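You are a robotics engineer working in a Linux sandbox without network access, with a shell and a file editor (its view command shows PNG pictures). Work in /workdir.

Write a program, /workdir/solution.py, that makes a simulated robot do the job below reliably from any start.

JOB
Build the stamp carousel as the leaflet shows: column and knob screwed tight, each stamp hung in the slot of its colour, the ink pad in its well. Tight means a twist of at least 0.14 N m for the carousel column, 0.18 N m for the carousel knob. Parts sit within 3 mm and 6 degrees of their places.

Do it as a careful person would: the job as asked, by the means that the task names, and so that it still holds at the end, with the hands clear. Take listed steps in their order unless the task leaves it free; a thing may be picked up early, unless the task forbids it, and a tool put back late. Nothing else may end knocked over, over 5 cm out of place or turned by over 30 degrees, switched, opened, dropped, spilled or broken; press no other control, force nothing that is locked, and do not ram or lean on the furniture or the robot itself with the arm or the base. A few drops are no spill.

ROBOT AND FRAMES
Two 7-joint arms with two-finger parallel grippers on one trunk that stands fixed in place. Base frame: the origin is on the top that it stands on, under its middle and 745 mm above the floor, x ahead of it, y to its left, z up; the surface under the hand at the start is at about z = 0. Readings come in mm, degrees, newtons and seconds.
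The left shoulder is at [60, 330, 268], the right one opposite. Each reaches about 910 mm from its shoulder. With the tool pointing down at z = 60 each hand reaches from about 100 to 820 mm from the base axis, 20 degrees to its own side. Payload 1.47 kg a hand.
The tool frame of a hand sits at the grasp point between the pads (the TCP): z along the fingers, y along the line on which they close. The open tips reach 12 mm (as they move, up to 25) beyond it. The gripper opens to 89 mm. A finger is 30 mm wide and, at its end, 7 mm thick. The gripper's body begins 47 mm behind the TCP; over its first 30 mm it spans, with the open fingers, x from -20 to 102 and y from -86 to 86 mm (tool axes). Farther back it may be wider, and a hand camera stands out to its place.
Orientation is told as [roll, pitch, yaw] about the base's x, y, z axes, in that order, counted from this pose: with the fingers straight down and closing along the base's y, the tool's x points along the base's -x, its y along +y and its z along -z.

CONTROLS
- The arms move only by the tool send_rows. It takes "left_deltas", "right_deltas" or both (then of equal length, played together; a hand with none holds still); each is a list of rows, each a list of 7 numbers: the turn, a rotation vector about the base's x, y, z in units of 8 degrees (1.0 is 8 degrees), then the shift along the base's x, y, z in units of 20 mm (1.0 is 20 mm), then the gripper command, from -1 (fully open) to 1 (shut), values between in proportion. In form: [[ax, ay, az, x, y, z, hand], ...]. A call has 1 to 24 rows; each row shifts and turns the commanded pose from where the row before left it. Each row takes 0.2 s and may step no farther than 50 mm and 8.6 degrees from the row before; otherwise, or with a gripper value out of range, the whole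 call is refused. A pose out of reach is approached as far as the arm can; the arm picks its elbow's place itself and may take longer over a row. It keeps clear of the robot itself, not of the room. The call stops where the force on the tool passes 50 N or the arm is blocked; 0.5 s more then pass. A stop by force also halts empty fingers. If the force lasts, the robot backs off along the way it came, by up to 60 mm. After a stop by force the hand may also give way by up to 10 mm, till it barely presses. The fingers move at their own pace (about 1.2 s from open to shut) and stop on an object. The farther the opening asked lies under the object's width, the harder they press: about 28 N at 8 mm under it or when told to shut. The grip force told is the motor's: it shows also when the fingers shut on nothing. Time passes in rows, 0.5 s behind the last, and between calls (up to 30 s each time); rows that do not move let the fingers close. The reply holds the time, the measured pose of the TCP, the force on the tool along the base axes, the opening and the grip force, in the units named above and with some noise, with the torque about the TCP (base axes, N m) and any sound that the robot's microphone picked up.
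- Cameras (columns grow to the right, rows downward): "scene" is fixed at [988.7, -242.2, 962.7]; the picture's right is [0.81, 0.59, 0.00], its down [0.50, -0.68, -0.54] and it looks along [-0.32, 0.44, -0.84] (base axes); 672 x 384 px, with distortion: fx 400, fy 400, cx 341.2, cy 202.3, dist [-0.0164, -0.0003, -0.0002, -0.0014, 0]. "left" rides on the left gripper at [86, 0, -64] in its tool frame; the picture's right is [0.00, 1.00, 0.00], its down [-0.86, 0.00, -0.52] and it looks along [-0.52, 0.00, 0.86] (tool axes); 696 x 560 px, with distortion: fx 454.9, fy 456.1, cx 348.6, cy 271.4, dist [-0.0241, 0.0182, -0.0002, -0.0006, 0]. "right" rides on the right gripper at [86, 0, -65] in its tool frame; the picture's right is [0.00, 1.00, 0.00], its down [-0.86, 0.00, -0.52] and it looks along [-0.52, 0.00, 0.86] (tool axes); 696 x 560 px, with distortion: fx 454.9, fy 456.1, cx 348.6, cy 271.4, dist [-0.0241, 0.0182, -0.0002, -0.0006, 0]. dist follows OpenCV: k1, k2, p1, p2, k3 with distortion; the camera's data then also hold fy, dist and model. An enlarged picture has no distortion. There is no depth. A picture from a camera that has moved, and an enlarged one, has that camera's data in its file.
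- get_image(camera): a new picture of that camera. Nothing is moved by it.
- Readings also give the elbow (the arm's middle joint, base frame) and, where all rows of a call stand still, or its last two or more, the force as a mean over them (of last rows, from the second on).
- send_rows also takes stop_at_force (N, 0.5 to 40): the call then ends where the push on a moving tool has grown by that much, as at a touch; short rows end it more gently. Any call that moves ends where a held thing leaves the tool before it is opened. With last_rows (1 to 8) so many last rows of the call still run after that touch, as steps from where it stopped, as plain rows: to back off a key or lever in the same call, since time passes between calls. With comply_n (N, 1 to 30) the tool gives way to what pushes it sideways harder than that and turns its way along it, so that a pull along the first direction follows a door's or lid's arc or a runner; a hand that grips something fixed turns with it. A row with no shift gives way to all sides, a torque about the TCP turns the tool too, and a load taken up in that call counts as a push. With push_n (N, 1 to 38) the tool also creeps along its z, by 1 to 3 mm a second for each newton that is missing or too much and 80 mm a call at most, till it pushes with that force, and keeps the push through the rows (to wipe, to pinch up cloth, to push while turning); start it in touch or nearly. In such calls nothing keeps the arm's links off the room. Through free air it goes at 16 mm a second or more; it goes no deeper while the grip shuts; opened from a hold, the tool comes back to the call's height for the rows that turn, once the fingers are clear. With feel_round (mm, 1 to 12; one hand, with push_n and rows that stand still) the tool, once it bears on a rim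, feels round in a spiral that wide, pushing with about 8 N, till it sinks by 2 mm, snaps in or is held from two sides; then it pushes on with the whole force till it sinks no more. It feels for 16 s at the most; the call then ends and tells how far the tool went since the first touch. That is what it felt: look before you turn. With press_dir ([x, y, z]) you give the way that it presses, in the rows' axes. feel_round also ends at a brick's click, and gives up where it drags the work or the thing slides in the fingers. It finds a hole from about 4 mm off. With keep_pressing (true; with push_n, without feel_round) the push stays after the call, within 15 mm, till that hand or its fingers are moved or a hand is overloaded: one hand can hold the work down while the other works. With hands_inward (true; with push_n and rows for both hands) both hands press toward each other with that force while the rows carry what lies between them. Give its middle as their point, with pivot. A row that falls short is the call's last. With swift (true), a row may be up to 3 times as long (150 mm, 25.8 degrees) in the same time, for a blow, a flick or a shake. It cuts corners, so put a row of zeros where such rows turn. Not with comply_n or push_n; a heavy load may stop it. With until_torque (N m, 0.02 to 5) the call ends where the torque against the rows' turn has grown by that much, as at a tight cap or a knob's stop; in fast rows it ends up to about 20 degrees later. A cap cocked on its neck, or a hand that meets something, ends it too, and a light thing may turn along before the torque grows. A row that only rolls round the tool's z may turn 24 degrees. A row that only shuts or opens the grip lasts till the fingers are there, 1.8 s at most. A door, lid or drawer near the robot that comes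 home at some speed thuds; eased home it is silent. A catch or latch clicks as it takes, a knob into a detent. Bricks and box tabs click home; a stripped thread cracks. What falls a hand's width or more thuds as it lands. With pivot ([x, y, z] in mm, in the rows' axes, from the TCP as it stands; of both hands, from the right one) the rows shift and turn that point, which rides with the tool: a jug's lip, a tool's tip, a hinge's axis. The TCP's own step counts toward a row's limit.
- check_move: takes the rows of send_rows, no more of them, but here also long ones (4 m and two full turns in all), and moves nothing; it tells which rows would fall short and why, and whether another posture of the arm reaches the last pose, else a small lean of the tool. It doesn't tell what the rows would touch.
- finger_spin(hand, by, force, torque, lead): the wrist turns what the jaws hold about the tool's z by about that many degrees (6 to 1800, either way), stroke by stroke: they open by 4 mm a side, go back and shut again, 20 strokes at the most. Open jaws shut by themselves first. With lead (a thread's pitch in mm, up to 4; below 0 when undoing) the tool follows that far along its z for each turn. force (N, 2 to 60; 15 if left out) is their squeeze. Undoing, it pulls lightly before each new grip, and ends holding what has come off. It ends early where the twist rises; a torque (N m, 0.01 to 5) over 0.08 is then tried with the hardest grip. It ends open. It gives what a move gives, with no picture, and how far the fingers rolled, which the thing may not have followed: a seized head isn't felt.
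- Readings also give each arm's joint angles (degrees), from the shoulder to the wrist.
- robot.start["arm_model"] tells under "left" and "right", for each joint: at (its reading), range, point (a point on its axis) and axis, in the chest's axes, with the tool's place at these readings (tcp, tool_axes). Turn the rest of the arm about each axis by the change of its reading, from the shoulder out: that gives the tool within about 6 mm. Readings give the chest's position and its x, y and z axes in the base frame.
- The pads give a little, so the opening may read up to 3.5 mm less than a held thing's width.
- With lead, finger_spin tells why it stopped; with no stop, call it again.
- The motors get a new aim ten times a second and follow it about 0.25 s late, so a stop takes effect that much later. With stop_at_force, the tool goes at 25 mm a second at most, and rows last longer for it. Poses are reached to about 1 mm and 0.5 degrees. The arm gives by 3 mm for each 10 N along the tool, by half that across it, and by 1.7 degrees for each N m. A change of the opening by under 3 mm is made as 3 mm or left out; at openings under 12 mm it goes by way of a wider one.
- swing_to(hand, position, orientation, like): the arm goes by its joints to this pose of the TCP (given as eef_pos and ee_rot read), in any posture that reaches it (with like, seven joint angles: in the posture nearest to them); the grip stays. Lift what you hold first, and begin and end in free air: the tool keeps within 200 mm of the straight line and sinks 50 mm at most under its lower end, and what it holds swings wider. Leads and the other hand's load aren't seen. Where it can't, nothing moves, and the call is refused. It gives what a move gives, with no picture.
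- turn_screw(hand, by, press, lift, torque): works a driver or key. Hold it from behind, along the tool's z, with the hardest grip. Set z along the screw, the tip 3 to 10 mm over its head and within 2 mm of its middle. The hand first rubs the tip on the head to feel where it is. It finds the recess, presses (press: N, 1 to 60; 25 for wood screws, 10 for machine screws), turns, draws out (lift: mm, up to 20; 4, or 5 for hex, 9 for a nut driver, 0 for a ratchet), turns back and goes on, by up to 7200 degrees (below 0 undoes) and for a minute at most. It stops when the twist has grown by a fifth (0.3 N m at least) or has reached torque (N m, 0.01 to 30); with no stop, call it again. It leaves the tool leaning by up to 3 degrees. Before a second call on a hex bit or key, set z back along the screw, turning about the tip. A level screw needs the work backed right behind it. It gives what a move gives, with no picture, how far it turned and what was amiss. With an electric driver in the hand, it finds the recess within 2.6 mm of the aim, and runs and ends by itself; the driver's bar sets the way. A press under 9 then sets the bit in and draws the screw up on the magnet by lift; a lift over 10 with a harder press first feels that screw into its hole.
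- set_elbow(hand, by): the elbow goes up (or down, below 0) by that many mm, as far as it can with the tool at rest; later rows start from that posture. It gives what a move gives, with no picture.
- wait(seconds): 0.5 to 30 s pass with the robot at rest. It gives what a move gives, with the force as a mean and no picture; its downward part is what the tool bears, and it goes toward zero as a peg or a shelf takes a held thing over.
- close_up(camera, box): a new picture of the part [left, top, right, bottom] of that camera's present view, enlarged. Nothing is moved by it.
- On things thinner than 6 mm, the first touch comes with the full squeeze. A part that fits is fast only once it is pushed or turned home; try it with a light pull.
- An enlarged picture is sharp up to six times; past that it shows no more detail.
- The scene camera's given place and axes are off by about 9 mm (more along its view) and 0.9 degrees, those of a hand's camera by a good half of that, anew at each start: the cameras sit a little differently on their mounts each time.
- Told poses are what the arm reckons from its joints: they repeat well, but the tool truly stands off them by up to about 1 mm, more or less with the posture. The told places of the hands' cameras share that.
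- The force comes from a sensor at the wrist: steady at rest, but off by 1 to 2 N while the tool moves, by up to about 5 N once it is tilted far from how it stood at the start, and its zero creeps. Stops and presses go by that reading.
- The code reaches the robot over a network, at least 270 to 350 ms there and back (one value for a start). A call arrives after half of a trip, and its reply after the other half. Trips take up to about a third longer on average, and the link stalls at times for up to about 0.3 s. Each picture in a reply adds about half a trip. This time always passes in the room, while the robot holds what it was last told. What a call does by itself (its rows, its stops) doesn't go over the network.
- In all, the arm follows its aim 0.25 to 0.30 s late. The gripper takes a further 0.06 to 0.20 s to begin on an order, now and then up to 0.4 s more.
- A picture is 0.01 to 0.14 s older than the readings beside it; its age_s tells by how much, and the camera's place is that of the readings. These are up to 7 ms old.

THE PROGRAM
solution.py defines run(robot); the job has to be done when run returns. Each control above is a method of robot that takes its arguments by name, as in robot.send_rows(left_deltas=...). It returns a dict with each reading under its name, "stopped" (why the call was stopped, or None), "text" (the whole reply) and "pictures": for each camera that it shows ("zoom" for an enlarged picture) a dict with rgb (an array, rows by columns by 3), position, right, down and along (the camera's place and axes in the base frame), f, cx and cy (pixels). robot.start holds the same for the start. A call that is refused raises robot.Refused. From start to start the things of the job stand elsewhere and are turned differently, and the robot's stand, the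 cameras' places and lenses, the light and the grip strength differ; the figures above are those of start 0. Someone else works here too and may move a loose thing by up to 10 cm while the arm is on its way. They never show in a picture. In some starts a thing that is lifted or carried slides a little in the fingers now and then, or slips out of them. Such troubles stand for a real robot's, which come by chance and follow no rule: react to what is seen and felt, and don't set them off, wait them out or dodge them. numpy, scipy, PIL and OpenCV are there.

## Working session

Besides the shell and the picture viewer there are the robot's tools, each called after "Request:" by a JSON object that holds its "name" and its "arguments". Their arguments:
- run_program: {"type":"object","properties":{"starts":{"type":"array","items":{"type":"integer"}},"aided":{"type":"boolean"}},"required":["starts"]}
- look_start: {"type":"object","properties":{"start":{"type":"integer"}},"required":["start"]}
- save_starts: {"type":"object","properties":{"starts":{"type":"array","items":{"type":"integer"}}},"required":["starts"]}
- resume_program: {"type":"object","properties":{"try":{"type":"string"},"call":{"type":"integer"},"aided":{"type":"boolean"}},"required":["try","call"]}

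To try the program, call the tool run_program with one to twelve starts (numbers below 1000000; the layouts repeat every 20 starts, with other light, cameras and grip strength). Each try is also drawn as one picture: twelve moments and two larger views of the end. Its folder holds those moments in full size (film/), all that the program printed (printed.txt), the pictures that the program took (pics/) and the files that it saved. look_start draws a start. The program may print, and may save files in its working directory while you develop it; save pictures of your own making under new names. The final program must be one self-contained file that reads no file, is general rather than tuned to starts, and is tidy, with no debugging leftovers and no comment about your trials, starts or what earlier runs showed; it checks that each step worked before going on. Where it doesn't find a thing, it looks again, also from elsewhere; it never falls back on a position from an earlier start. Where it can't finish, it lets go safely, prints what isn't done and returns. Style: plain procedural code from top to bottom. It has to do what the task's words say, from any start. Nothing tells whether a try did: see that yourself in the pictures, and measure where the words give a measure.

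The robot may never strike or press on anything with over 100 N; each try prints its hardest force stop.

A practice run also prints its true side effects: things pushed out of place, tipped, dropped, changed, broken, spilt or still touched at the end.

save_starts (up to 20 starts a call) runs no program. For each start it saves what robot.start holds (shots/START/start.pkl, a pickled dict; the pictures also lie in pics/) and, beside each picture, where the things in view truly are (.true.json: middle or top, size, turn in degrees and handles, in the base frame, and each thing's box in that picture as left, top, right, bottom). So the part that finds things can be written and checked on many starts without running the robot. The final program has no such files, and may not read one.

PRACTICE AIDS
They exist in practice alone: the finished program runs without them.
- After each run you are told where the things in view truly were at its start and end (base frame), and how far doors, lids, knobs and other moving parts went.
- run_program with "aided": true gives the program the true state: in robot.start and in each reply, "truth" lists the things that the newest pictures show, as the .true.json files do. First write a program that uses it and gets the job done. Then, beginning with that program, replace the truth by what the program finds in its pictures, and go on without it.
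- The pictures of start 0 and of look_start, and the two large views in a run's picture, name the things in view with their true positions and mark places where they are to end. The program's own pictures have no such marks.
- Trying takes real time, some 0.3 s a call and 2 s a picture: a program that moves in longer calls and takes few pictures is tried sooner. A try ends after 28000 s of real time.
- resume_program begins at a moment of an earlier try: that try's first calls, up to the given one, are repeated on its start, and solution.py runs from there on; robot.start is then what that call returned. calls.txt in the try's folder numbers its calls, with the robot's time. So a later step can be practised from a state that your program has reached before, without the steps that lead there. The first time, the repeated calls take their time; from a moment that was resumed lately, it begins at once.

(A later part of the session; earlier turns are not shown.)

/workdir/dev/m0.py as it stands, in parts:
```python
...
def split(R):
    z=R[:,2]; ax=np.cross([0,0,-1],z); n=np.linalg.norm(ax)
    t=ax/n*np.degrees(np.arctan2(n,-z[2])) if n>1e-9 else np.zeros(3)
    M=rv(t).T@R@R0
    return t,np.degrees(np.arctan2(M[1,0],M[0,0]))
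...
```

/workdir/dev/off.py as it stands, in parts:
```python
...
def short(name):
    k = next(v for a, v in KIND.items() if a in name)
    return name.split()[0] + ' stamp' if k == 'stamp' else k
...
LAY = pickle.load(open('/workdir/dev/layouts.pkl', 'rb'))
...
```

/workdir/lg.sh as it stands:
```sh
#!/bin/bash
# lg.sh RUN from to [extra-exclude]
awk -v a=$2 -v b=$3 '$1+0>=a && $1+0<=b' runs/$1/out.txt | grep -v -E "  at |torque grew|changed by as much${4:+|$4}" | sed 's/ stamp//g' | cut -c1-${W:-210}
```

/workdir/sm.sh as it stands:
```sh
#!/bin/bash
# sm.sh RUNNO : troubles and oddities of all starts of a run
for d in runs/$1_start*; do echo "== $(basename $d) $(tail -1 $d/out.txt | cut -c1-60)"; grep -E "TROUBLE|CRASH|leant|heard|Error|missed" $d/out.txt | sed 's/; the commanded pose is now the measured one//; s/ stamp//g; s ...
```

```bash
cd /workdir && ./sm.sh 022 | cut -c1-200; cat dev/off.py; ls shots | tr '\n' ' '
```

```text
== 022_start1 512 1077s real 1485.60 cpu 179.13
33 77s TROUBLE the hands cannot get at the column
== 022_start12 550 1205s real 1380.30 cpu 81.01
110 293s  heard: thud |  10 (left hand): the held thing left the tool
110 293s TROUBLE  10 (left hand): the held thing left the tool
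194 464s TROUBLE  8 (right hand): the held thing left the tool
207 500s missed 0.00 True 0.00
209 503s TROUBLE the fingers did not get hold of the knob
== 022_start13 551 1223s real 1433.84 cpu 122.75
174 408s missed 0.00 True 0.00
176 411s TROUBLE the fingers did not get hold of the knob
185 436s missed 0.00 True 0.00
187 440s TROUBLE the fingers did not get hold of the knob
== 022_start16 550 1229s real 1646.09 cpu 214.14
32 82s TROUBLE the hands cannot get at the column
== 022_start19 480 1069s real 1475.13 cpu 199.75
33 79s TROUBLE the hands cannot get at the column
41 131s TROUBLE the hands cannot get at the column
288 687s  heard: thud |  13 (left hand): the held thing left the tool
288 687s TROUBLE  13 (left hand): the held thing left the tool
== 022_start2 528 1126s real 1403.29 cpu 109.62
== 022_start3 698 1576s real 1735.19 cpu 124.90
61 217s TROUBLE the column does not come to bear on its seat
225 563s  heard: thud |  9 (left hand): the held thing left the tool
225 563s TROUBLE  9 (left hand): the held thing left the tool
279 702s TROUBLE the knob slipped out of the fingers
295 735s TROUBLE the knob does not come to bear on its seat
319 795s TROUBLE there is no place to set the knob down
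341 846s TROUBLE there is no place to set the knob down
353 874s TROUBLE the knob slipped out of the fingers
== 022_start5 599 1333s real 1522.33 cpu 101.66
56 172s TROUBLE the column does not come to bear on its seat
58 176s TROUBLE the column slipped out of the fingers
86 249s TROUBLE the column does not come to bear on its seat
== 022_start8 555 1189s real 1485.39 cpu 117.17
403 877s TROUBLE  13 (left hand): the held thing left the tool
435 951s TROUBLE  10 (left hand): the held thing left the tool
== 022_start9 41 94s real 80.41 cpu 3.79
"""Offline helpers: replay pictures of a run into views."""
import sys, pickle, glob, os, json, numpy as np, cv2
sys.path.insert(0, '/workdir/dev')
import lib
from lib import *
from PIL import Image
class FakeRobot:
    start = {'time': 0}
    class Refused(Exception): pass
begin(FakeRobot)
def load_run(d, only=None):
    L = pickle.load(open(d + '/log.pkl', 'rb'))
    state.update(gain={}, mount={'left': np.zeros(6), 'right': np.zeros(6)}, truth={}, log=[])
    views = []; T = {}
    files = [f for f in sorted(glob.glob(d + '/pics/*.png'), key=lambda f: int(os.path.basename(f).split('_')[0])) if not os.path.basename(f).startswith('000')]
    for i, (name, k, rd, tr, pics) in enumerate(L['log']):
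        if tr: 
            for t in tr: T.setdefault(t['name'], t)
        if name in ('get_image', 'close_up'):
            for c, p in pics.items():
                f = files.pop(0); assert f.endswith(c + '.png'), (f, c)
                if only is not None and (i + 1) not in only and k['camera'] in state['gain']: continue
                state['readings'] = rd
                v = make_view(k['camera'], dict(p, rgb=np.array(Image.open(f).convert('RGB'))))
                v['n'] = i + 1; v['zoom'] = c == 'zoom'; v['truth'] = {t['name']: t for t in tr or []}
                views.append(v)
    return L, views, T
KIND = {'carousel base': 'base', 'column': 'column', 'ring': 'ring', 'wheel': 'wheel', 'sleeve': 'sleeve', 'dish': 'dish', 'knob': 'knob', 'office': 'stamp', 'pad tin': 'pad'}
def short(name):
    k = next(v for a, v in KIND.items() if a in name)
    return name.split()[0] + ' stamp' if k == 'stamp' else k
def true_thing(t):
    k = next(v for a, v in KIND.items() if a in t['name'])
    R = turn(UP * t['yaw'])
    if t['tilt'] > 150: R = turn([180, 0, 0])
    return new_thing(short(t['name']), np.array(t['centre']) - R[:, 2] * t['size'][2] / 2, R)
def draw(view, ths, crop=None, scale=1.0, blockers=()):
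    im = np.clip(view['rgb'], 0, 255).astype(np.uint8)
    im = (255 * (im / 255.) ** 0.8).astype(np.uint8)
    o = np.zeros(2)
    if crop is not None:
        c = project(view, crop[0]); r = crop[1] / pixel_size(view, crop[0]); scale = crop[2] / (2 * r); o = c - r
        M = np.array([[scale, 0, -o[0] * scale], [0, scale, -o[1] * scale]]); im = cv2.warpAffine(im, M, (crop[2], crop[2]), flags=cv2.INTER_CUBIC)
    elif scale != 1:
        M = np.array([[scale, 0, 0], [0, scale, 0.]]); im = cv2.warpAffine(im, M, (int(im.shape[1] * scale), int(im.shape[0] * scale)), flags=cv2.INTER_CUBIC)
    for th in ths:
        p, d = visible_edges(th, view, 1.5, blockers); p = th['pos'] + p @ th['rot'].T
        for q in (project(view, p) - o) * scale:
            if 0 <= q[0] < im.shape[1] - 1 and 0 <= q[1] < im.shape[0] - 1: im[int(round(q[1])), int(round(q[0]))] = (0, 255, 255)
    return im
def sheet(ims, f, cols=4):
    h = max(i.shape[0] for i in ims); w = max(i.shape[1] for i in ims); rows = (len(ims) + cols - 1) // cols
    S = np.zeros((rows * h, cols * w, 3), np.uint8)
    for k, i in enumerate(ims): S[k // cols * h:k // cols * h + i.shape[0], k % cols * w:k % cols * w + i.shape[1]] = i
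    Image.fromarray(S).save(f)
F = lib._fmt

LAY = pickle.load(open('/workdir/dev/layouts.pkl', 'rb'))
NAMES = ['base', 'wheel', 'pad'] + [c + ' stamp' for c in COLOURS] + ['knob', 'ring', 'sleeve', 'dish', 'column']
def err(th, t):
    c = th['pos'] + th['rot'][:, 2] * t['size'][2] / 2 if th['kind'] != 'stamp' else on_axis(th, 30)
    if th['kind'] == 'base': c = on_axis(th, 16)
    return c - t['centre'], tilt_of(th) - t['tilt']
MOUNT = pickle.load(open('/workdir/dev/mount008.pkl', 'rb'))
def wide(s):
    f = '/tmp/w%d.pkl' % s
    if not os.path.exists(f):
        L, V, T = load_run('/workdir/runs/008_start%d' % s); V = [v for v in V if not v['zoom']]
        for v in V: v['rgb'] = v['rgb'].astype(np.float16)
        pickle.dump(V, open(f, 'wb'))
    V = pickle.load(open(f, 'rb'))
    for v in V: v['rgb'] = v['rgb'].astype(np.float32)
    state['mount'] = MOUNT[s]; things.clear()
    return V
def u8(x): return (255 * (np.clip(x, 0, 255) / 255.) ** 0.8).astype(np.uint8)
def at(run, n, L=None):
    """Restores the state of a run after call n."""
    L = L or pickle.load(open('/workdir/runs/%s/log.pkl' % run, 'rb'))
    a, b = pickle.loads(L['snaps'][n]); state.update(a); things.clear(); things.update(b)
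    state['ground'] = L['ground']; state['readings'] = L['log'][n - 1][2]
    return L
0 1 10 11 12 13 14 15 16 17 18 19 2 3 4 5 6 7 8 9 
```

```bash
cd /workdir/dev && cat > t22.py <<'E'
from off import *
import collections
k=list(LAY.keys())[0]; print(type(LAY[k]), (list(LAY[k].items())[:2] if isinstance(LAY[k],dict) else LAY[k][:2]))
rows=collections.defaultdict(collections.Counter)
for s in LAY:
    L=LAY[s].values() if isinstance(LAY[s],dict) else LAY[s]
    for t in L:
        try: n=short(t['name']).split()[-1]
        except StopIteration: n=t['name'][:25]
        rows[n][(t['tilt'],round(t['centre'][2],1),t['size'][2])]+=1
for n in rows: print(n,dict(rows[n]))
E
python3 t22.py | cut -c1-600; cd ..; W=170 ./lg.sh 022_start12 175 225; W=170 ./lg.sh 022_start13 160 200
```

```text
<class 'dict'> [('base', {'name': 'stamp carousel base', 'centre': [540.0, 200.0, 16.0], 'size': [260.0, 170.0, 32.0], 'yaw': 14.0, 'tilt': 0, 'foot_top_z': [0.0, 32.0], 'box': [-12, 72, 239, 380]}), ('ring', {'name': 'bearing ring', 'centre': [590.0, 20.0, 21.0], 'size': [30.0, 30.0, 8.0], 'yaw': 0.0, 'tilt': 0, 'foot_top_z': [17.0, 25.0]})]
base {(0, 16.0, 32.0): 20}
ring {(0, 21.0, 8.0): 20}
stamp {(0, 38.0, 60.0): 97, (0, 30.0, 60.0): 37, (94, 13.0, 60.0): 24, (47, 30.0, 60.0): 2}
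wheel {(0, 22.0, 28.0): 16, (6, 22.0, 28.0): 2, (5, 21.0, 28.0): 1, (6, 21.0, 28.0): 1}
sleeve {(0, 16.0, 16.0): 16, (0, 8.0, 16.0): 4}
dish {(0, 15.0, 14.0): 13, (12, 13.0, 14.0): 1, (10, 12.0, 14.0): 4, (9, 11.0, 14.0): 1, (14, 14.0, 14.0): 1}
pad {(0, 18.0, 20.0): 15, (7, 14.0, 20.0): 1, (7, 15.0, 20.0): 2, (9, 16.0, 20.0): 1, (10, 14.0, 20.0): 1}
column {(0, 67.0, 119.0): 20}
knob {(0, 16.0, 32.0): 5, (0, 24.0, 32.0): 13, (180, 16.0, 32.0): 2}
175 425s base <base [551.7 266.6 0.0] t0.0>138 y-26.9> 0.90 [0.8 -0.4 0.0]
175 425s found <base [551.7 266.6 0.0] t0.0>138 y-26.9> 1.00 E[0.7 -0.4 0.0] t0 y-27.0
178 432s lowered 22.30 17.79 [-0.2 0.7 0.3] E[0.1 -0.3 1.8] t2 y-162.0
179 436s    >> send_rows the left tool went since the first touch: [-1.5, 0.1, -16.0] | stopped in row 4 (left hand): it sank and bears again, or is held from two sides; 
180 437s lowered 6.22 1.72 [0.3 0.4 0.5] E[0.1 0.1 1.7] t0 y-161.0
184 441s in place? <dish [511.4 286.7 122.8] t0.3>178 y-26.8> 0.94 0.83 1.88 [-0.2 -0.3 1.8] E[0.3 -0.3 1.8] t0 y-161.0
184 441s found <dish [511.6 287.0 122.8] t0.0>138 y-26.9> 1.00 E[0.6 -0.0 1.8] t0 y-161.0
184 441s plan knob relay right [20 31 27.40 8.50] 0 0.92 [698.8 -146.7 42.8] [180.00 [0.1 0.1 -0.0]]
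188 451s seen <knob [697.2 -145.9 0.0] t0.7>-179 y-0.7> 1.03 was <knob [698.8 -146.6 1.0] t0.1>-48 y-0.1> E[-1.0 0.1 0.0] t0 y-159.0
188 451s found <knob [697.2 -145.9 0.0] t0.7>-179 y-0.7> 1.00 E[-1.0 0.1 0.0] t0 y-159.0
191 458s gripped knob 0.00 28.00 26.90
193 461s rest <knob [484.0 -58.0 0.0] t0.0>76 y39.4> 3.91 [-140.00 [0.1 -0.0 0.0]]
194 464s    >> send_rows stopped in row 8 (right hand): the held thing left the tool; the commanded pose is now the measured one
194 464s TROUBLE stopped in row 8 (right hand): the held thing left the tool; the commanded pose is now the measured one
199 474s doubt <knob [538.0 -89.8 0.1] t0.5>153 y27.1> [<knob [538.3 -89.9 0.0] t0.5>153 y27.1> 0.00] E[-42.2 125.3 0.1] t180 y147.0
199 474s found <knob [580.0 -213.9 35.1] t179.8>-55 y-179.9> 0.85 E[0.0 1.1 3.1] t180 y147.0
199 474s plan knob relay right [0 20 13.20 7] 55 5.25 [583.8 -228.1 44.1] [-74.97 [53.0 14.2 -0.0]]
204 492s seen <knob [579.7 -216.8 34.5] t179.7>118 y-180.0> 1.02 was <knob [580.0 -213.9 35.1] t179.8>-55 y-179.9> E[-0.3 -1.7 2.5] t180 y147.0
204 492s found <knob [579.7 -216.8 34.5] t179.7>118 y-180.0> 1.00 E[-0.3 -1.7 2.5] t180 y147.0
207 500s missed 0.00 True 0.00
209 503s TROUBLE the fingers did not get hold of the knob
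211 508s plan knob relay right [0 20 13.20 7] 55 5.35 [569.3 -206.4 43.1] [134.95 [-38.6 -38.7 0.0]]
214 522s doubt <knob [579.7 -216.8 34.5] t179.7>118 y-180.0> [<knob [579.3 -217.6 34.6] t179.6>114 y180.0> 0.14] E[2.7 -8.7 2.5] t180 y151.0
214 522s found <knob [576.1 -206.6 32.9] t179.5>-30 y-179.8> 0.85 E[-0.8 1.3 0.9] t180 y151.0
215 522s seen <knob [575.3 -206.1 34.3] t179.1>-26 y180.0> 1.08 was <knob [579.7 -216.8 34.5] t179.7>118 y-180.0> E[-1.5 1.8 2.3] t180 y151.0
215 522s found <knob [575.3 -206.1 34.3] t179.1>-26 y180.0> 1.00 E[-1.5 1.8 2.3] t180 y151.0
218 530s gripped knob 0.00 13.30 26.80
220 533s rest <knob [496.4 -62.0 13.7] t90.0>100 y-170.0> 18.79 [100.00 [34.4 6.1 -0.0]]
222 539s held <knob [10.1 0.3 18.0] t54.8>180 y120.0> 0.93 was <knob [8.3 -0.3 20.0] t55.1>-180 y120.0> E[0.7 -4.5 2.8] t90 y-171.0
225 545s touch 18.20 <knob [496.6 -62.8 24.6] t89.6>100 y-169.7> [-0.5 -0.4 0.5]
160 377s held <dish [-3.0 0.2 27.3] t160.2>1 y-9.6> 0.94 was <dish [-3.3 0.4 27.3] t160.1>1 y-9.6> E[-0.6 -0.1 1.3] t0 y-55.0
160 377s column <column [576.0 222.3 18.0] t0.0>-84 y90.5> 0.00 [0.0 0.0 0.0]
161 377s base <base [575.3 267.9 0.0] t0.0>-82 y90.5> 0.91 [-0.3 0.6 0.0]
161 377s found <base [575.3 267.9 0.0] t0.0>-82 y90.5> 1.00 E[0.3 -0.1 0.0] t0 y91.0
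163 384s lowered 5.60 1.10 [-0.6 -0.1 1.2] E[-0.8 -0.2 1.1] t0 y-55.0
167 388s in place? <dish [576.3 222.5 122.4] t0.2>51 y90.5> 0.97 0.85 1.52 [0.5 -0.3 1.4] E[-0.7 -0.5 1.4] t0 y-55.0
167 388s found <dish [575.7 222.9 122.4] t0.0>-82 y90.5> 1.00 E[-1.3 -0.1 1.4] t0 y-55.0
167 388s plan knob relay right [0 20 13.20 7] 55 4.95 [734.6 -165.9 45.1] [149.69 [-27.2 -47.9 0.0]]
171 400s seen <knob [741.9 -169.1 36.6] t178.8>-0 y-178.0> 1.01 was <knob [747.4 -173.3 36.3] t179.4>49 y-179.8> E[-4.7 1.9 4.6] t180 y-26.0
171 400s found <knob [741.9 -169.1 36.6] t178.8>-0 y-178.0> 1.00 E[-4.7 1.9 4.6] t180 y-26.0
174 408s missed 0.00 True 0.00
176 411s TROUBLE the fingers did not get hold of the knob
178 416s plan knob relay right [0 20 13.20 7] 55 4.99 [734.6 -181.8 45.2] [-119.48 [47.8 -28.4 0.0]]
181 428s doubt <knob [741.9 -169.1 36.6] t178.8>-0 y-178.0> [<knob [744.2 -166.5 31.5] t178.7>0 y-177.9> 0.26] E[-6.7 2.9 4.6] t180 y-29.0
181 428s found <knob [747.8 -176.4 35.0] t179.6>83 y-179.9> 0.86 E[-1.2 -4.2 3.0] t180 y-29.0
182 428s seen <knob [747.4 -177.0 36.1] t179.2>75 y-179.2> 1.10 was <knob [741.9 -169.1 36.6] t178.8>-0 y-178.0> E[-1.5 -4.8 4.1] t180 y-29.0
182 428s found <knob [747.4 -177.0 36.1] t179.2>75 y-179.2> 1.00 E[-1.5 -4.8 4.1] t180 y-29.0
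185 436s missed 0.00 True 0.00
187 440s TROUBLE the fingers did not get hold of the knob
189 444s plan knob relay right [0 20 13.20 7] -45 4.12 [736.4 -170.7 46.8] [-30.30 [-21.9 -39.1 0.0]]
190 450s    >> set_elbow right hand out of reach, approached as far as the arm can: row 1
193 458s doubt <knob [747.4 -177.0 36.1] t179.2>75 y-179.2> [<knob [757.4 -181.6 31.5] t179.2>76 y-179.1> 0.22] E[-3.5 -5.8 4.1] t180 y-29.0
193 458s not found [[knob [None 0.00]]]
194 458s seen <knob [745.2 -175.3 37.5] t179.0>63 y180.0> 0.23 was <knob [747.4 -177.0 36.1] t179.2>75 y-179.2> E[-5.6 -4.0 5.5] t180 y-29.0
194 458s not found [[knob [None 0.00]]]
196 463s doubt <knob [747.4 -177.0 36.1] t179.2>75 y-179.2> [<knob [749.4 -177.1 31.4] t179.3>78 y-179.0> 0.36] E[-3.5 -5.8 4.1] t180 y-29.0
196 463s found <knob [750.8 -172.5 37.0] t179.9>-75 y-179.9> 0.75 E[-0.2 -1.6 5.0] t180 y-29.0
196 463s plan knob relay right [0 20 13.20 7] -45 3.90 [744.5 -183.6 47.7] [60.03 [38.9 -22.5 0.0]]
199 477s doubt <teal [669.9 528.3 8.9] t0.2>-137 y-2.5> [<teal [665.2 524.5 10.3] t0.2>158 y-2.7> 0.22] E[-0.2 -0.8 0.9] t0 y63.0
199 477s not found [[teal [None 0.00]]]
200 477s seen <knob [748.8 -174.2 35.4] t179.5>59 y-168.6> 1.00 was <knob [750.8 -172.5 37.0] t179.9>-75 y-179.9> E[-2.1 -3.1 3.4] t180 y-29.0
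200 477s found <knob [748.8 -174.2 35.4] t179.5>59 y-168.6> 1.00 E[-2.1 -3.1 3.4] t180 y-29.0
200 477s plan knob relay right [0 20 13.20 7] -35 3.98 [739.9 -169.1 46.5] [-30.15 [-17.1 -30.5 0.0]]
```

```bash
cd /workdir && for d in runs/02[12]*; do echo "$(basename $d) $(grep 'calibrated right' $d/out.txt | grep -o 'E\[.*\]')"; grep -E "plan .* relay|plan .* direct|seen <" $d/out.txt | awk '/plan/{h=($0~/right/)?"R":"L"} /seen/{match($0,/<[a-z]*/); n=substr($0,RSTART+1,3); match($0,/E\[[^]]*\]/); split(substr($0,RSTART+2,RLENGTH-3),e," "); printf "%s%s:%s ", n,h,e[3]} END{print ""}'; done
```

```text
021_start0 E[0.2 0.1 2.3]
colL:-1.1 rinL:0.8 wheL:0.6 sleL:0.6 disL:1.9 disL:1.9 knoR:0.2 knoL:-1.2 bluL:-0.8 yelL:-0.2 pinL:-0.3 redL:-0.5 purL:-0.0 purL:-0.7 purL:-0.3 purL:-0.3 oraL:0.3 greL:0.2 teaL:1.3 teaL:-0.9 teaL:-0.6 padL:1.1 padL:-0.9 padL:1.0 
021_start10 E[-0.6 -1.0 2.9]
colL:1.3 rinL:0.3 wheL:0.1 wheL:-0.2 sleL:0.0 disR:4.2 disL:0.8 knoL:-2.5 oraL:-0.5 pinL:-0.0 purL:-0.1 bluL:-0.6 bluL:-1.0 yelL:0.9 yelL:-0.2 redL:-0.4 redL:-1.6 redL:-0.5 teaL:-0.1 teaL:-0.6 teaL:-0.3 greL:0.8 padL:0.8 padL:0.3 greL:0.4 greL:-0.1 greL:-0.7 greL:-0.8 
021_start19 E[-0.3 0.2 1.0]
colL:-0.7 rinL:0.4 wheL:0.1 wheL:0.4 wheL:0.4 
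021_start4 E[0.2 0.2 0.8]
colL:1.9 rinL:0.5 wheL:0.3 sleL:0.8 disL:1.4 knoR:2.0 knoL:-0.4 knoR:-0.2 knoL:1.2 knoR:0.1 knoR:-4.6 knoR:0.1 knoL:-0.1 knoL:-0.3 oraL:0.1 greL:-0.4 pinL:0.3 teaL:0.1 purL:0.2 redL:0.2 yelL:0.1 bluL:1.8 bluL:0.9 bluL:-0.2 padL:0.8 
021_start7 E[0.2 0.4 1.0]
colL:-0.3 rinL:0.1 wheL:0.1 sleL:-0.1 disR:2.5 disL:1.2 knoL:-2.1 yelL:-0.6 bluL:0.2 greL:-0.7 teaL:-1.0 pinL:-0.5 oraL:-0.4 purL:-1.3 redL:-1.0 redL:-0.6 redL:-0.4 redL:-0.8 padL:0.2 padL:13.3 padL:22.3 padL:23.3 padL:-1.0 
021_start9 E[-0.1 -0.2 1.9]
colL:1.4 rinL:0.4 wheL:0.5 wheL:-0.3 wheL:0.2 wheL:0.4 wheL:0.8 wheL:0.4 
022_start1 E[-0.3 -0.1 0.9]
colL:1.0 rinL:0.6 wheL:0.4 sleL:0.5 disL:1.4 knoR:0.0 knoL:-1.1 teaL:-0.1 yelL:0.3 oraL:-0.1 purL:-0.1 greL:0.0 redL:0.0 bluL:-1.1 bluL:-0.9 bluL:-0.1 pinL:1.2 pinL:-0.9 pinL:0.4 padL:0.8 
022_start12 E[-0.3 -0.2 1.5]
colL:2.3 rinL:0.7 rinL:0.9 wheL:0.3 sleL:0.5 disL:1.8 knoR:0.0 knoR:2.5 knoR:2.3 knoL:2.7 knoL:1.6 knoL:-0.7 oraL:0.1 teaL:0.2 greL:-0.1 redL:0.4 purL:0.0 pinL:1.0 bluL:0.5 yelL:0.7 yelL:-0.4 yelL:0.5 padL:1.2 
022_start13 E[-0.3 -0.7 4.2]
colL:-0.4 rinL:0.2 wheL:-0.2 sleL:0.5 disL:1.1 knoR:4.6 knoR:4.1 knoR:5.5 knoR:3.4 knoR:3.7 knoL:-0.8 knoL:6.4 knoL:-0.3 knoL:-0.6 knoL:0.0 knoL:-1.7 bluL:-0.3 oraL:-0.1 yelL:-0.2 greL:-0.8 redL:-0.1 teaL:-0.4 purL:-0.6 purL:-0.3 pinL:0.9 pinL:-1.2 pinL:0.0 padL:0.7 
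022_start16 E[0.4 -0.3 -0.1]
colL:-0.4 rinL:1.0 wheL:0.8 sleL:0.9 disR:1.0 disL:1.9 knoL:-2.1 bluL:-0.1 redL:0.0 yelL:0.8 purL:0.6 teaL:0.3 greL:2.1 greL:-3.6 greL:-2.3 oraL:3.2 oraL:-1.7 oraL:0.1 pinL:1.8 pinL:-4.1 pinL:0.3 padL:1.7 
022_start19 E[-0.5 0.4 0.3]
colL:-19.3 colL:2.3 rinL:0.5 wheL:0.2 sleL:0.8 disL:1.3 knoL:-5.4 yelL:0.3 greL:-0.5 greL:0.2 greL:-0.7 greL:-0.5 bluL:-0.4 teaL:0.3 purL:-0.5 pinL:0.7 redL:-0.3 oraL:-0.1 padL:0.7 
022_start2 E[0.3 -0.5 2.2]
colL:1.4 rinL:0.2 wheL:0.2 sleR:2.6 sleL:0.6 disR:3.0 disL:1.5 knoL:-1.5 teaL:-0.9 greL:-0.5 bluL:0.2 redL:-0.4 oraL:-0.2 pinL:1.0 purL:-0.3 purL:-1.0 purL:-0.5 yelL:0.8 yelL:-2.9 yelL:-0.5 padL:0.7 
022_start3 E[0.6 -0.2 1.8]
colL:-0.1 colL:1.5 rinL:0.5 wheL:-0.2 sleL:0.5 disR:3.7 disL:1.3 disR:-79.9 disL:22.1 disL:1.4 knoL:-4.4 knoL:-8.0 knoL:-9.2 knoL:1.1 knoL:-1.0 bluL:-0.2 purL:0.0 pinL:0.2 redL:0.2 yelL:0.2 greL:0.1 teaL:-0.5 teaL:-2.6 teaL:-0.1 oraL:-0.5 oraL:-3.2 oraL:-0.3 padL:0.9 
022_start5 E[0.3 -0.3 1.3]
colL:2.5 colL:-0.6 colL:1.9 rinL:0.7 wheL:-0.2 sleL:0.3 disR:2.5 disL:1.6 knoL:0.0 bluL:-0.3 purL:0.4 greL:0.0 pinL:0.4 teaL:-0.4 redL:-0.4 yelL:0.8 yelL:-1.6 yelL:0.1 oraR:9.6 oraL:-0.8 oraL:-4.2 oraL:-0.2 padL:0.8 
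022_start8 E[-0.6 0.5 -0.5]
colL:2.5 rinL:0.6 wheL:0.5 sleL:0.5 disL:1.5 knoL:-1.3 yelL:0.2 teaL:0.2 bluL:-0.0 redL:-0.1 greL:0.3 oraL:0.3 pinL:0.7 pinL:1.5 pinL:-0.8 pinL:-0.1 purL:1.4 purL:-3.1 purL:-2.1 padL:0.9 padL:0.7 
022_start9 
```

```bash
cd /workdir && W=190 ./lg.sh 022_start3 258 365 "found <base|  way|base <base|column <col" | head -70
```

```text
258 661s seen <dish [505.5 -81.7 9.4] t0.1>9 y-1.1> 0.97 was <dish [504.6 -82.8 8.0] t1.5>43 y-2.5> E[0.5 -0.7 1.4] t0 y-12.0
258 661s found <dish [505.5 -81.7 9.4] t0.1>9 y-1.1> 1.00 E[0.5 -0.7 1.4] t0 y-12.0
261 669s gripped dish 0.00 57.00 27.00
265 677s held <dish [-0.5 -0.3 25.6] t179.8>-130 y-88.8> 0.93 was <dish [-0.3 -0.2 26.1] t180.0>-148 y-88.9> E[0.7 -0.1 1.1] t0 y77.0
267 683s lowered 6.19 1.69 [0.2 -0.1 1.2] E[0.4 0.5 1.7] t0 y77.0
271 687s in place? <dish [591.9 314.5 122.7] t0.3>134 y-80.7> 0.95 0.89 1.85 [-0.0 -0.8 1.7] E[0.8 0.5 1.7] t0 y77.0
271 687s found <dish [591.9 315.3 122.7] t0.0>94 y-80.6> 1.00 E[0.9 1.3 1.7] t0 y77.0
271 687s plan knob direct left [20 31 27.40 8.50] 20 1.92 [673.1 -61.3 51.8] [165.05 [-5.4 -19.0 0.0]]
274 692s seen <knob [677.4 -63.0 3.6] t0.3>61 y-2.8> 1.15 was <knob [678.3 -62.9 11.0] t0.4>30 y0.5> E[-0.6 0.1 -4.4] t0 y22.0
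274 692s found <knob [677.4 -63.0 3.6] t0.3>61 y-2.8> 1.00 E[-0.6 0.1 -4.4] t0 y22.0
277 699s gripped knob 0.00 27.60 27.90
279 702s    >> send_rows stopped in row 3 (left hand): the held thing left the tool; the commanded pose is now the measured one
279 702s TROUBLE the knob slipped out of the fingers
283 709s doubt <knob [677.6 -62.6 0.0] t0.3>61 y-2.8> [<knob [679.2 -63.2 0.2] t0.3>62 y-2.8> 0.01] E[47.6 -8.5 -8.0] t180 y133.0
283 709s found <knob [630.4 -50.6 0.1] t0.8>72 y0.3> 0.77 E[0.4 3.6 -7.9] t180 y133.0
283 709s plan knob direct left [20 31 27.40 8.50] 12 0.52 [628.8 -47.1 41.5] [120.06 [-11.1 -5.8 0.0]]
286 715s seen <knob [631.2 -54.9 0.0] t0.4>-39 y0.4> 0.62 was <knob [630.4 -50.6 0.1] t0.8>72 y0.3> E[1.3 -1.0 -8.0] t180 y133.0
286 715s found <knob [631.2 -54.9 0.0] t0.4>-39 y0.4> 1.00 E[1.3 -1.0 -8.0] t180 y133.0
289 722s gripped knob 0.00 27.60 28.00
293 730s held <knob [-11.7 -0.1 50.9] t166.4>-1 y-61.7> 0.79 was <knob [-6.4 0.3 41.0] t167.9>1 y-61.0> E[-1.4 0.7 -19.0] t180 y-167.0
295 735s lowered 0.00 -4.79 [0.9 -0.4 0.1] E[-0.1 0.3 -18.8] t178 y-167.0
295 735s TROUBLE the knob does not come to bear on its seat
297 738s rest <knob [518.0 -22.0 0.0] t0.0>21 y81.0> 4.70 [-160.00 [4.9 -12.7 0.0]]
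299 742s held <knob [-12.2 -0.5 51.1] t166.3>-1 y-61.7> 0.78 was <knob [-11.7 -0.1 50.9] t166.4>-1 y-61.7> E[-1.3 0.2 -18.8] t178 y-147.0
301 748s touch 0.00 <knob [518.1 -22.2 -6.9] t0.4>164 y80.9> [0.8 -0.4 -0.3]
302 750s rest <knob [476.0 -78.0 0.0] t0.0>-99 y-39.0> 4.15 [80.00 [-13.5 2.1 0.0]]
305 757s held <knob [-12.0 -0.6 51.2] t166.3>-1 y-61.6> 0.77 was <knob [-12.2 -0.5 51.1] t166.3>-1 y-61.7> E[1.2 1.0 -19.4] t178 y93.0
307 763s touch 0.00 <knob [476.2 -77.3 -7.0] t0.4>-88 y-39.0> [0.9 -0.1 -0.3]
308 765s rest <knob [482.0 -152.0 0.0] t0.0>1 y60.9> 4.20 [180.00 [0.2 -13.7 0.0]]
309 766s    >> set_elbow left hand out of reach, approached as far as the arm can: row 1
311 772s held <knob [-12.3 -0.4 51.6] t166.2>-0 y-61.5> 0.79 was <knob [-12.0 -0.6 51.2] t166.3>-1 y-61.6> E[-0.8 0.2 -19.2] t178 y-167.0
313 778s touch 0.00 <knob [483.0 -152.0 -7.2] t0.2>56 y60.6> [0.8 -0.6 -0.2]
314 780s rest <knob [522.0 -74.0 0.0] t0.0>-100 y-39.2> 4.38 [80.00 [-13.6 2.3 0.0]]
316 787s held <knob [-12.2 -0.5 51.6] t166.3>-0 y-61.5> 0.79 was <knob [-12.3 -0.4 51.6] t166.2>-0 y-61.5> E[1.1 0.7 -19.7] t178 y94.0
318 793s touch 0.00 <knob [522.5 -74.4 -6.1] t0.3>148 y-39.3> [0.7 -0.2 0.0]
319 795s TROUBLE there is no place to set the knob down
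321 798s rest <knob [554.0 -44.0 0.0] t0.0>-80 y-19.2> 4.19 [100.00 [-13.5 -2.5 0.0]]
323 801s held <knob [-11.9 -0.5 51.2] t166.4>-1 y-61.7> 0.79 was <knob [-12.2 -0.5 51.6] t166.3>-0 y-61.5> E[0.9 0.3 -19.8] t178 y113.0
325 807s touch 0.00 <knob [554.4 -44.7 -6.6] t0.4>97 y-19.1> [0.9 -0.3 -0.1]
326 808s rest <knob [468.0 -36.0 0.0] t0.0>21 y81.0> 4.35 [-160.00 [4.9 -12.7 0.0]]
328 815s held <knob [-12.3 -0.4 50.9] t166.3>-0 y-61.5> 0.79 was <knob [-11.9 -0.5 51.2] t166.4>-1 y-61.7> E[-0.7 -0.2 -18.9] t178 y-147.0
330 821s touch 0.00 <knob [468.3 -36.1 -7.1] t0.2>-15 y81.0> [0.8 -0.3 -0.2]
331 823s rest <knob [434.0 -86.0 0.0] t0.0>20 y80.8> 4.39 [-160.00 [4.8 -12.9 0.0]]
333 826s held <knob [-12.2 -0.0 51.0] t166.2>-0 y-61.4> 0.80 was <knob [-12.3 -0.4 50.9] t166.3>-0 y-61.5> E[-0.9 -0.1 -18.8] t178 y-147.0
335 832s touch 0.00 <knob [434.8 -85.4 -6.8] t0.2>-74 y80.6> [0.4 -0.7 -0.1]
336 834s rest <knob [428.0 -46.0 0.0] t0.0>20 y80.7> 4.76 [-160.00 [4.8 -12.9 0.0]]
338 838s held <knob [-12.1 -0.6 51.4] t166.3>-1 y-61.6> 0.80 was <knob [-12.2 -0.0 51.0] t166.2>-0 y-61.4> E[-0.8 -0.3 -19.3] t178 y-147.0
340 844s touch 0.00 <knob [427.7 -46.3 -7.3] t0.4>-123 y81.0> [0.8 -0.6 -0.5]
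341 846s TROUBLE there is no place to set the knob down
343 850s rest <knob [568.0 -82.0 0.0] t0.0>1 y60.9> 4.95 [180.00 [0.2 -13.7 0.0]]
345 853s held <knob [-12.1 0.0 51.3] t166.1>0 y-61.2> 0.81 was <knob [-12.1 -0.6 51.4] t166.3>-1 y-61.6> E[-0.9 0.1 -18.8] t178 y-167.0
347 860s touch 0.00 <knob [568.2 -82.5 -5.7] t0.1>-163 y60.5> [0.6 -0.4 -0.4]
348 862s rest <knob [626.0 -2.0 0.0] t0.0>-60 y0.5> 4.72 [120.00 [-12.1 -6.9 0.0]]
350 866s held <knob [-11.9 -0.5 51.2] t166.5>-1 y-61.5> 0.80 was <knob [-12.1 0.0 51.3] t166.1>0 y-61.2> E[-0.3 1.1 -19.0] t178 y133.0
352 872s touch 0.00 <knob [626.9 -2.9 -6.8] t0.7>-146 y0.8> [0.7 -0.3 -0.2]
353 874s    >> send_rows stopped in row 4 (left hand): the held thing left the tool; the commanded pose is now the measured one
353 874s TROUBLE the knob slipped out of the fingers
357 883s doubt <knob [626.8 -2.7 0.1] t0.5>-122 y0.7> [<knob [627.7 5.9 4.7] t0.5>-124 y0.7> 0.00] E[-48.3 -4.9 -3.9] t70 y106.0
357 883s found <knob [671.1 -27.0 5.6] t72.0>90 y82.3> 0.69 E[-3.8 -13.7 -9.4] t70 y106.0
357 883s plan knob relay left [20 31 27.40 8.50] 35 3.36 [671.3 6.7 29.0] [89.55 [-35.0 0.3 0.0]]
360 893s doubt <knob [671.1 -27.0 5.6] t72.0>90 y82.3> [<knob [671.4 -25.0 4.9] t69.9>93 y80.5> 0.23] E[-3.8 -13.7 -9.4] t70 y106.0
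360 893s not found [[knob [<knob [682.6 -18.0 17.8] t91.4>109 y2.2> 0.39]]]
361 893s seen <knob [674.3 -24.7 5.4] t70.0>98 y95.6> 0.24 was <knob [671.1 -27.0 5.6] t72.0>90 y82.3> E[-2.8 -11.8 -9.2] t70 y106.0
361 893s not found [[knob [<knob [682.6 -18.0 17.8] t91.4>109 y2.2> 0.39]]]
362 898s    >> set_elbow left hand out of reach, approached as far as the arm can: row 1
365 905s found <knob [680.6 -14.7 12.0] t70.8>109 y106.8> 0.94 E[0.8 -2.3 -2.8] t70 y106.0
365 905s plan knob relay left [20 31 27.40 8.50] 35 2.42 [669.9 17.1 35.9] [108.51 [-33.2 -11.1 0.0]]
```

```bash
cd /workdir && W=190 ./lg.sh 022_start3 40 70 "found <base|  way" | head -30; echo; W=190 ./lg.sh 022_start5 38 100 "found <base|  way" | head -60
```

```text
40 123s gripped column 0.00 11.90 27.90
44 130s held <column [9.3 -0.8 93.7] t170.2>176 y-7.1> 0.45 was <column [-0.2 0.5 88.1] t179.7>17 y-6.4> E[-0.4 0.2 23.0] t0 y12.0
45 130s base <base [598.3 269.9 0.0] t0.0>66 y-80.7> 0.99 [-0.6 0.1 0.0]
47 133s held <column [13.9 -1.2 107.1] t167.9>178 y-6.8> 0.49 was <column [9.3 -0.8 93.7] t170.2>176 y-7.1> E[-2.0 1.0 10.1] t2 y13.0
48 133s base <base [598.2 270.0 0.0] t0.0>58 y-80.8> 0.92 [-0.1 0.1 0.0]
51 139s lowered 24.29 19.79 [0.0 0.3 -1.8] E[-0.7 0.3 10.3] t5 y13.0
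52 156s    >> send_rows the left tool went since the first touch: [-2.9, -0.2, -2.1]
54 159s lowered 22.24 17.76 [-0.3 0.4 -1.7] E[-1.6 1.2 8.3] t4 y15.0
55 176s    >> send_rows the left tool went since the first touch: [-2.3, -0.4, -1.9]
57 179s lowered 20.04 15.62 [-0.3 0.3 -1.4] E[-2.3 0.7 6.1] t3 y15.0
58 197s    >> send_rows the left tool went since the first touch: [-1.8, -2.4, -1.7]
60 200s lowered 18.24 13.79 [0.2 0.5 -1.4] E[-3.2 1.0 4.3] t2 y16.0
61 217s    >> send_rows the left tool went since the first touch: [-1.9, -1.9, -1.6]
61 217s TROUBLE the column does not come to bear on its seat
63 221s rest <column [474.0 -50.0 0.0] t0.0>142 y-33.3> 4.35 [140.00 [7.4 9.5 -0.0]]
65 225s held <column [17.8 -0.9 106.5] t167.4>179 y-6.7> 0.67 was <column [13.9 -1.2 107.1] t167.9>178 y-6.8> E[-0.0 0.0 3.0] t1 y-23.0
68 231s touch 18.00 <column [474.9 -49.8 11.4] t0.2>132 y-33.4> [0.0 0.2 -1.7]

38 122s gripped column 0.00 11.60 28.10
42 129s held <column [0.8 -0.3 87.6] t179.7>-129 y-78.5> 0.85 was <column [-0.5 0.1 88.0] t179.7>12 y-78.5> E[1.8 -0.1 2.6] t1 y70.0
43 129s base <base [512.1 271.3 0.0] t0.0>54 y-104.5> 0.91 [-0.4 0.5 0.0]
46 136s lowered 7.50 3.00 [1.0 0.5 -2.1] E[1.5 0.3 2.5] t0 y71.0
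47 143s    >> send_rows the left tool went since the first touch: [0.2, 0.1, -0.1] | stopped in row 4 (left hand): it sank and bears again, or is held from two sides; the commanded pose is n
49 145s lowered 7.39 2.89 [0.0 -0.1 -2.3] E[1.4 0.2 2.4] t0 y70.0
50 152s    >> send_rows the left tool went since the first touch: [-0.6, 0.0, -0.1] | stopped in row 4 (left hand): it sank and bears again, or is held from two sides; the commanded pose is 
52 154s lowered 7.32 2.82 [0.2 0.1 -2.4] E[1.6 0.3 2.3] t0 y70.0
53 161s    >> send_rows the left tool went since the first touch: [-0.8, 0.1, -0.1] | stopped in row 4 (left hand): it sank and bears again, or is held from two sides; the commanded pose is 
55 163s lowered 7.20 2.69 [-0.2 0.0 -2.6] E[1.7 0.2 2.1] t0 y70.0
56 172s    >> send_rows the left tool went since the first touch: [-0.4, 0.0, -0.2] | stopped in row 4 (left hand): it sank and bears again, or is held from two sides; the commanded pose is 
56 172s TROUBLE the column does not come to bear on its seat
58 176s    >> send_rows stopped in row 8 (left hand): the held thing left the tool; the commanded pose is now the measured one
58 176s TROUBLE the column slipped out of the fingers
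62 181s doubt <column [528.4 314.7 0.6] t3.2>176 y72.9> [<column [529.4 316.1 2.4] t3.1>177 y73.8> 0.28] E[5.1 -2.0 -23.0] t0 y69.0
62 181s found <column [519.9 315.9 20.2] t0.7>-151 y-0.6> 0.74 E[-0.7 -1.4 -3.3] t0 y69.0
62 181s plan column direct left [55 95 11.60 13] 0 0.00 [519.0 315.4 107.2] [-150.00 [0.3 -0.6 0.0]]
65 186s seen <column [519.8 316.9 22.9] t0.2>155 y1.5> 0.73 was <column [519.9 315.9 20.2] t0.7>-151 y-0.6> E[-0.4 -0.1 -0.6] t0 y69.0
65 186s found <column [519.8 316.9 22.9] t0.2>155 y1.5> 1.00 E[-0.4 -0.1 -0.6] t0 y69.0
68 193s gripped column 0.00 11.90 27.80
72 199s held <column [1.7 -0.5 90.3] t176.7>179 y28.5> 0.71 was <column [-0.0 -0.2 88.0] t179.8>167 y28.5> E[-2.8 0.4 5.7] t2 y41.0
73 199s base <base [506.1 274.7 0.0] t0.0>43 y-101.8> 0.87 [-3.3 2.1 0.0]
76 205s lowered 20.11 15.62 [0.0 -0.1 -2.0] E[-1.9 -0.1 6.1] t6 y41.0
77 214s    >> send_rows the left tool went since the first touch: [-1.4, -0.2, -10.0] | stopped in row 4 (left hand): it sank and bears again, or is held from two sides; the commanded pose i
79 216s lowered 9.92 5.42 [0.6 0.1 -2.4] E[-0.4 -0.3 4.9] t0 y41.0
80 226s    >> send_rows the left tool went since the first touch: [-1.0, 0.6, -0.2] | stopped in row 4 (left hand): it sank and bears again, or is held from two sides; the commanded pose is 
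82 229s lowered 9.59 5.09 [0.2 -0.2 -2.9] E[-1.2 0.4 4.6] t0 y41.0
83 238s    >> send_rows the left tool went since the first touch: [-0.4, -0.1, -0.1] | stopped in row 4 (left hand): it sank and bears again, or is held from two sides; the commanded pose is
85 240s lowered 9.47 4.97 [0.4 -0.1 -2.9] E[-1.1 0.4 4.4] t0 y41.0
86 249s    >> send_rows the left tool went since the first touch: [-0.4, 0.0, -0.1] | stopped in row 4 (left hand): it sank and bears again, or is held from two sides; the commanded pose is 
86 249s TROUBLE the column does not come to bear on its seat
88 254s rest <column [554.0 618.0 0.0] t0.0>-139 y11.5> 4.20 [-140.00 [-2.2 2.5 0.0]]
90 257s held <column [0.2 0.2 102.0] t179.4>-172 y28.5> 0.72 was <column [1.7 -0.5 90.3] t176.7>179 y28.5> E[0.1 -0.6 3.0] t4 y85.0
93 264s touch 18.20 <column [554.2 619.3 11.4] t0.5>-69 y11.6> [-0.4 -0.6 -0.6]
98 272s plan column direct left [55 95 11.60 13] 0 0.03 [554.5 618.6 98.4] [-120.00 [0.5 0.2 -0.0]]
```

```bash
cd /workdir && for k in column ring wheel sleeve dish knob pad; do echo "$k: $(grep -h "held <$k" runs/022*/out.txt | sed -E 's/.*> ([01]\.[0-9]+) was.*E(\[[^]]*\]).*/\1\2/' | head -16 | tr '\n' ' ')"; done; for k in 1 2 8 12 13 16 19; do grep -h "lowered" runs/022_start$k/out.txt | awk '{printf "%s(%s) ", $5, $3=="lowered"?$4:""}'; echo; done
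```

```text
column: 0.89[0.2 -0.1 0.1] 0.92[-0.2 0.4 3.1] 0.90[0.0 -0.5 -0.1] 0.76[-0.3 0.5 0.1] 0.71[-1.9 0.2 0.0] 0.89[0.1 -0.7 0.5] 0.45[-0.4 0.2 23.0] 0.49[-2.0 1.0 10.1] 0.67[-0.0 0.0 3.0] 0.90[0.4 0.5 0.1] 0.85[1.8 -0.1 2.6] 0.71[-2.8 0.4 5.7] 0.72[0.1 -0.6 3.0] 0.73[0.5 0.3 1.4] 0.84[-0.6 0.2 1.5] 
ring: 0.98[0.5 0.1 1.2] 1.00[-0.3 0.1 1.7] 1.00[-0.5 -0.4 0.2] 0.96[0.4 0.5 1.5] 0.99[0.1 0.3 0.5] 0.99[-0.5 -0.6 0.3] 0.99[-0.1 0.1 0.9] 0.99[-0.5 0.2 0.6] 1.00[-0.7 -0.3 0.7] 
wheel: 0.82[0.7 -0.2 0.6] 0.61[0.0 1.1 0.8] 0.76[0.2 -0.1 0.4] 0.76[1.0 -0.0 1.2] 0.70[0.5 -0.2 0.9] 0.72[0.3 0.3 1.3] 0.71[-0.7 -0.7 0.4] 0.71[0.1 0.3 0.5] 0.77[0.0 -0.2 0.3] 0.82[-0.6 -1.3 -0.1] 0.82[0.2 -0.2 1.3] 
sleeve: 0.96[0.7 -0.5 0.8] 0.98[-0.5 0.6 1.4] 0.99[0.3 -0.0 1.0] 1.00[0.5 0.2 1.1] 0.97[-0.3 -0.5 1.0] 0.98[0.3 -1.1 2.8] 0.98[-0.6 -0.8 0.8] 0.98[0.0 0.5 0.6] 0.98[-0.7 -0.3 0.5] 1.00[-0.6 0.4 0.5] 
dish: 0.90[1.2 -0.3 1.9] 0.89[0.0 0.1 2.0] 0.94[-0.6 -0.1 1.3] 0.91[0.5 0.8 0.7] 0.94[1.1 -0.3 1.9] 0.86[0.2 -0.7 1.5] 0.82[-0.0 0.3 3.3] 0.94[0.2 -0.5 1.7] 0.86[0.4 -0.8 3.9] 0.56[-0.9 -2.1 2.9] 0.93[0.7 -0.1 1.1] 0.83[-0.1 -0.0 2.1] 0.91[0.7 0.5 1.7] 0.95[0.0 -0.6 1.6] 
knob: 0.91[-1.1 0.2 0.9] 0.93[1.3 -0.2 0.7] 0.93[0.7 -4.5 2.8] 0.97[1.7 1.1 1.5] 0.92[0.1 0.5 1.2] 0.92[-0.0 -3.9 2.3] 0.95[-0.0 -0.0 -0.4] 0.93[-0.3 -0.2 0.7] 0.95[-0.1 1.4 -0.1] 0.88[-1.0 -0.5 -0.9] 0.92[-0.9 -0.6 -0.1] 0.79[-1.4 0.7 -19.0] 0.78[-1.3 0.2 -18.8] 0.77[1.2 1.0 -19.4] 0.79[-0.8 0.2 -19.2] 0.79[1.1 0.7 -19.7] 
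pad: 0.95[0.2 -1.0 1.3] 0.96[-0.3 0.6 1.3] 0.94[0.3 -0.5 1.2] 0.95[0.1 1.2 1.3] 0.95[-0.8 0.2 1.1] 0.93[-0.2 -0.9 1.2] 1.00[0.5 -0.5 0.7] 0.98[1.1 -0.5 1.3] 0.97[1.0 -0.0 0.5] 1.00[-0.1 0.1 2.0] 
0.20(4.70) 0.88(5.38) 1.08(5.58) 1.26(5.76) 1.86(6.36) 0.51(5.01) 0.38(4.88) 
0.50(5.00) 52.15(56.65) -0.04(4.46) 45.46(49.96) 0.86(5.36) 0.89(5.39) 1.12(5.62) -0.32(4.19) 1.35(5.85) 
1.16(5.66) 0.86(5.36) 0.95(5.45) 0.93(5.43) 1.42(5.92) 4.71(9.21) -0.58(3.92) 1.86(6.36) 
3.25(7.75) 3.03(7.53) 1.63(6.13) 1.36(5.86) 1.15(5.65) 1.35(5.85) 17.79(22.30) 1.72(6.22) 0.66(5.16) 2.47(6.97) 
0.09(4.59) 0.37(4.87) 1.10(5.59) 1.25(5.75) 1.10(5.60) 0.18(4.68) 1.11(5.61) 
0.15(4.65) 1.79(6.29) 1.64(6.14) 1.16(5.66) 17.84(22.34) 2.15(6.65) 5.42(9.92) 0.20(4.70) 1.82(6.32) 
0.16(4.65) 52.80(57.30) 0.43(4.93) 1.21(5.71) 0.87(5.38) 1.43(5.93) -0.46(4.04) 1.51(6.01) 
```

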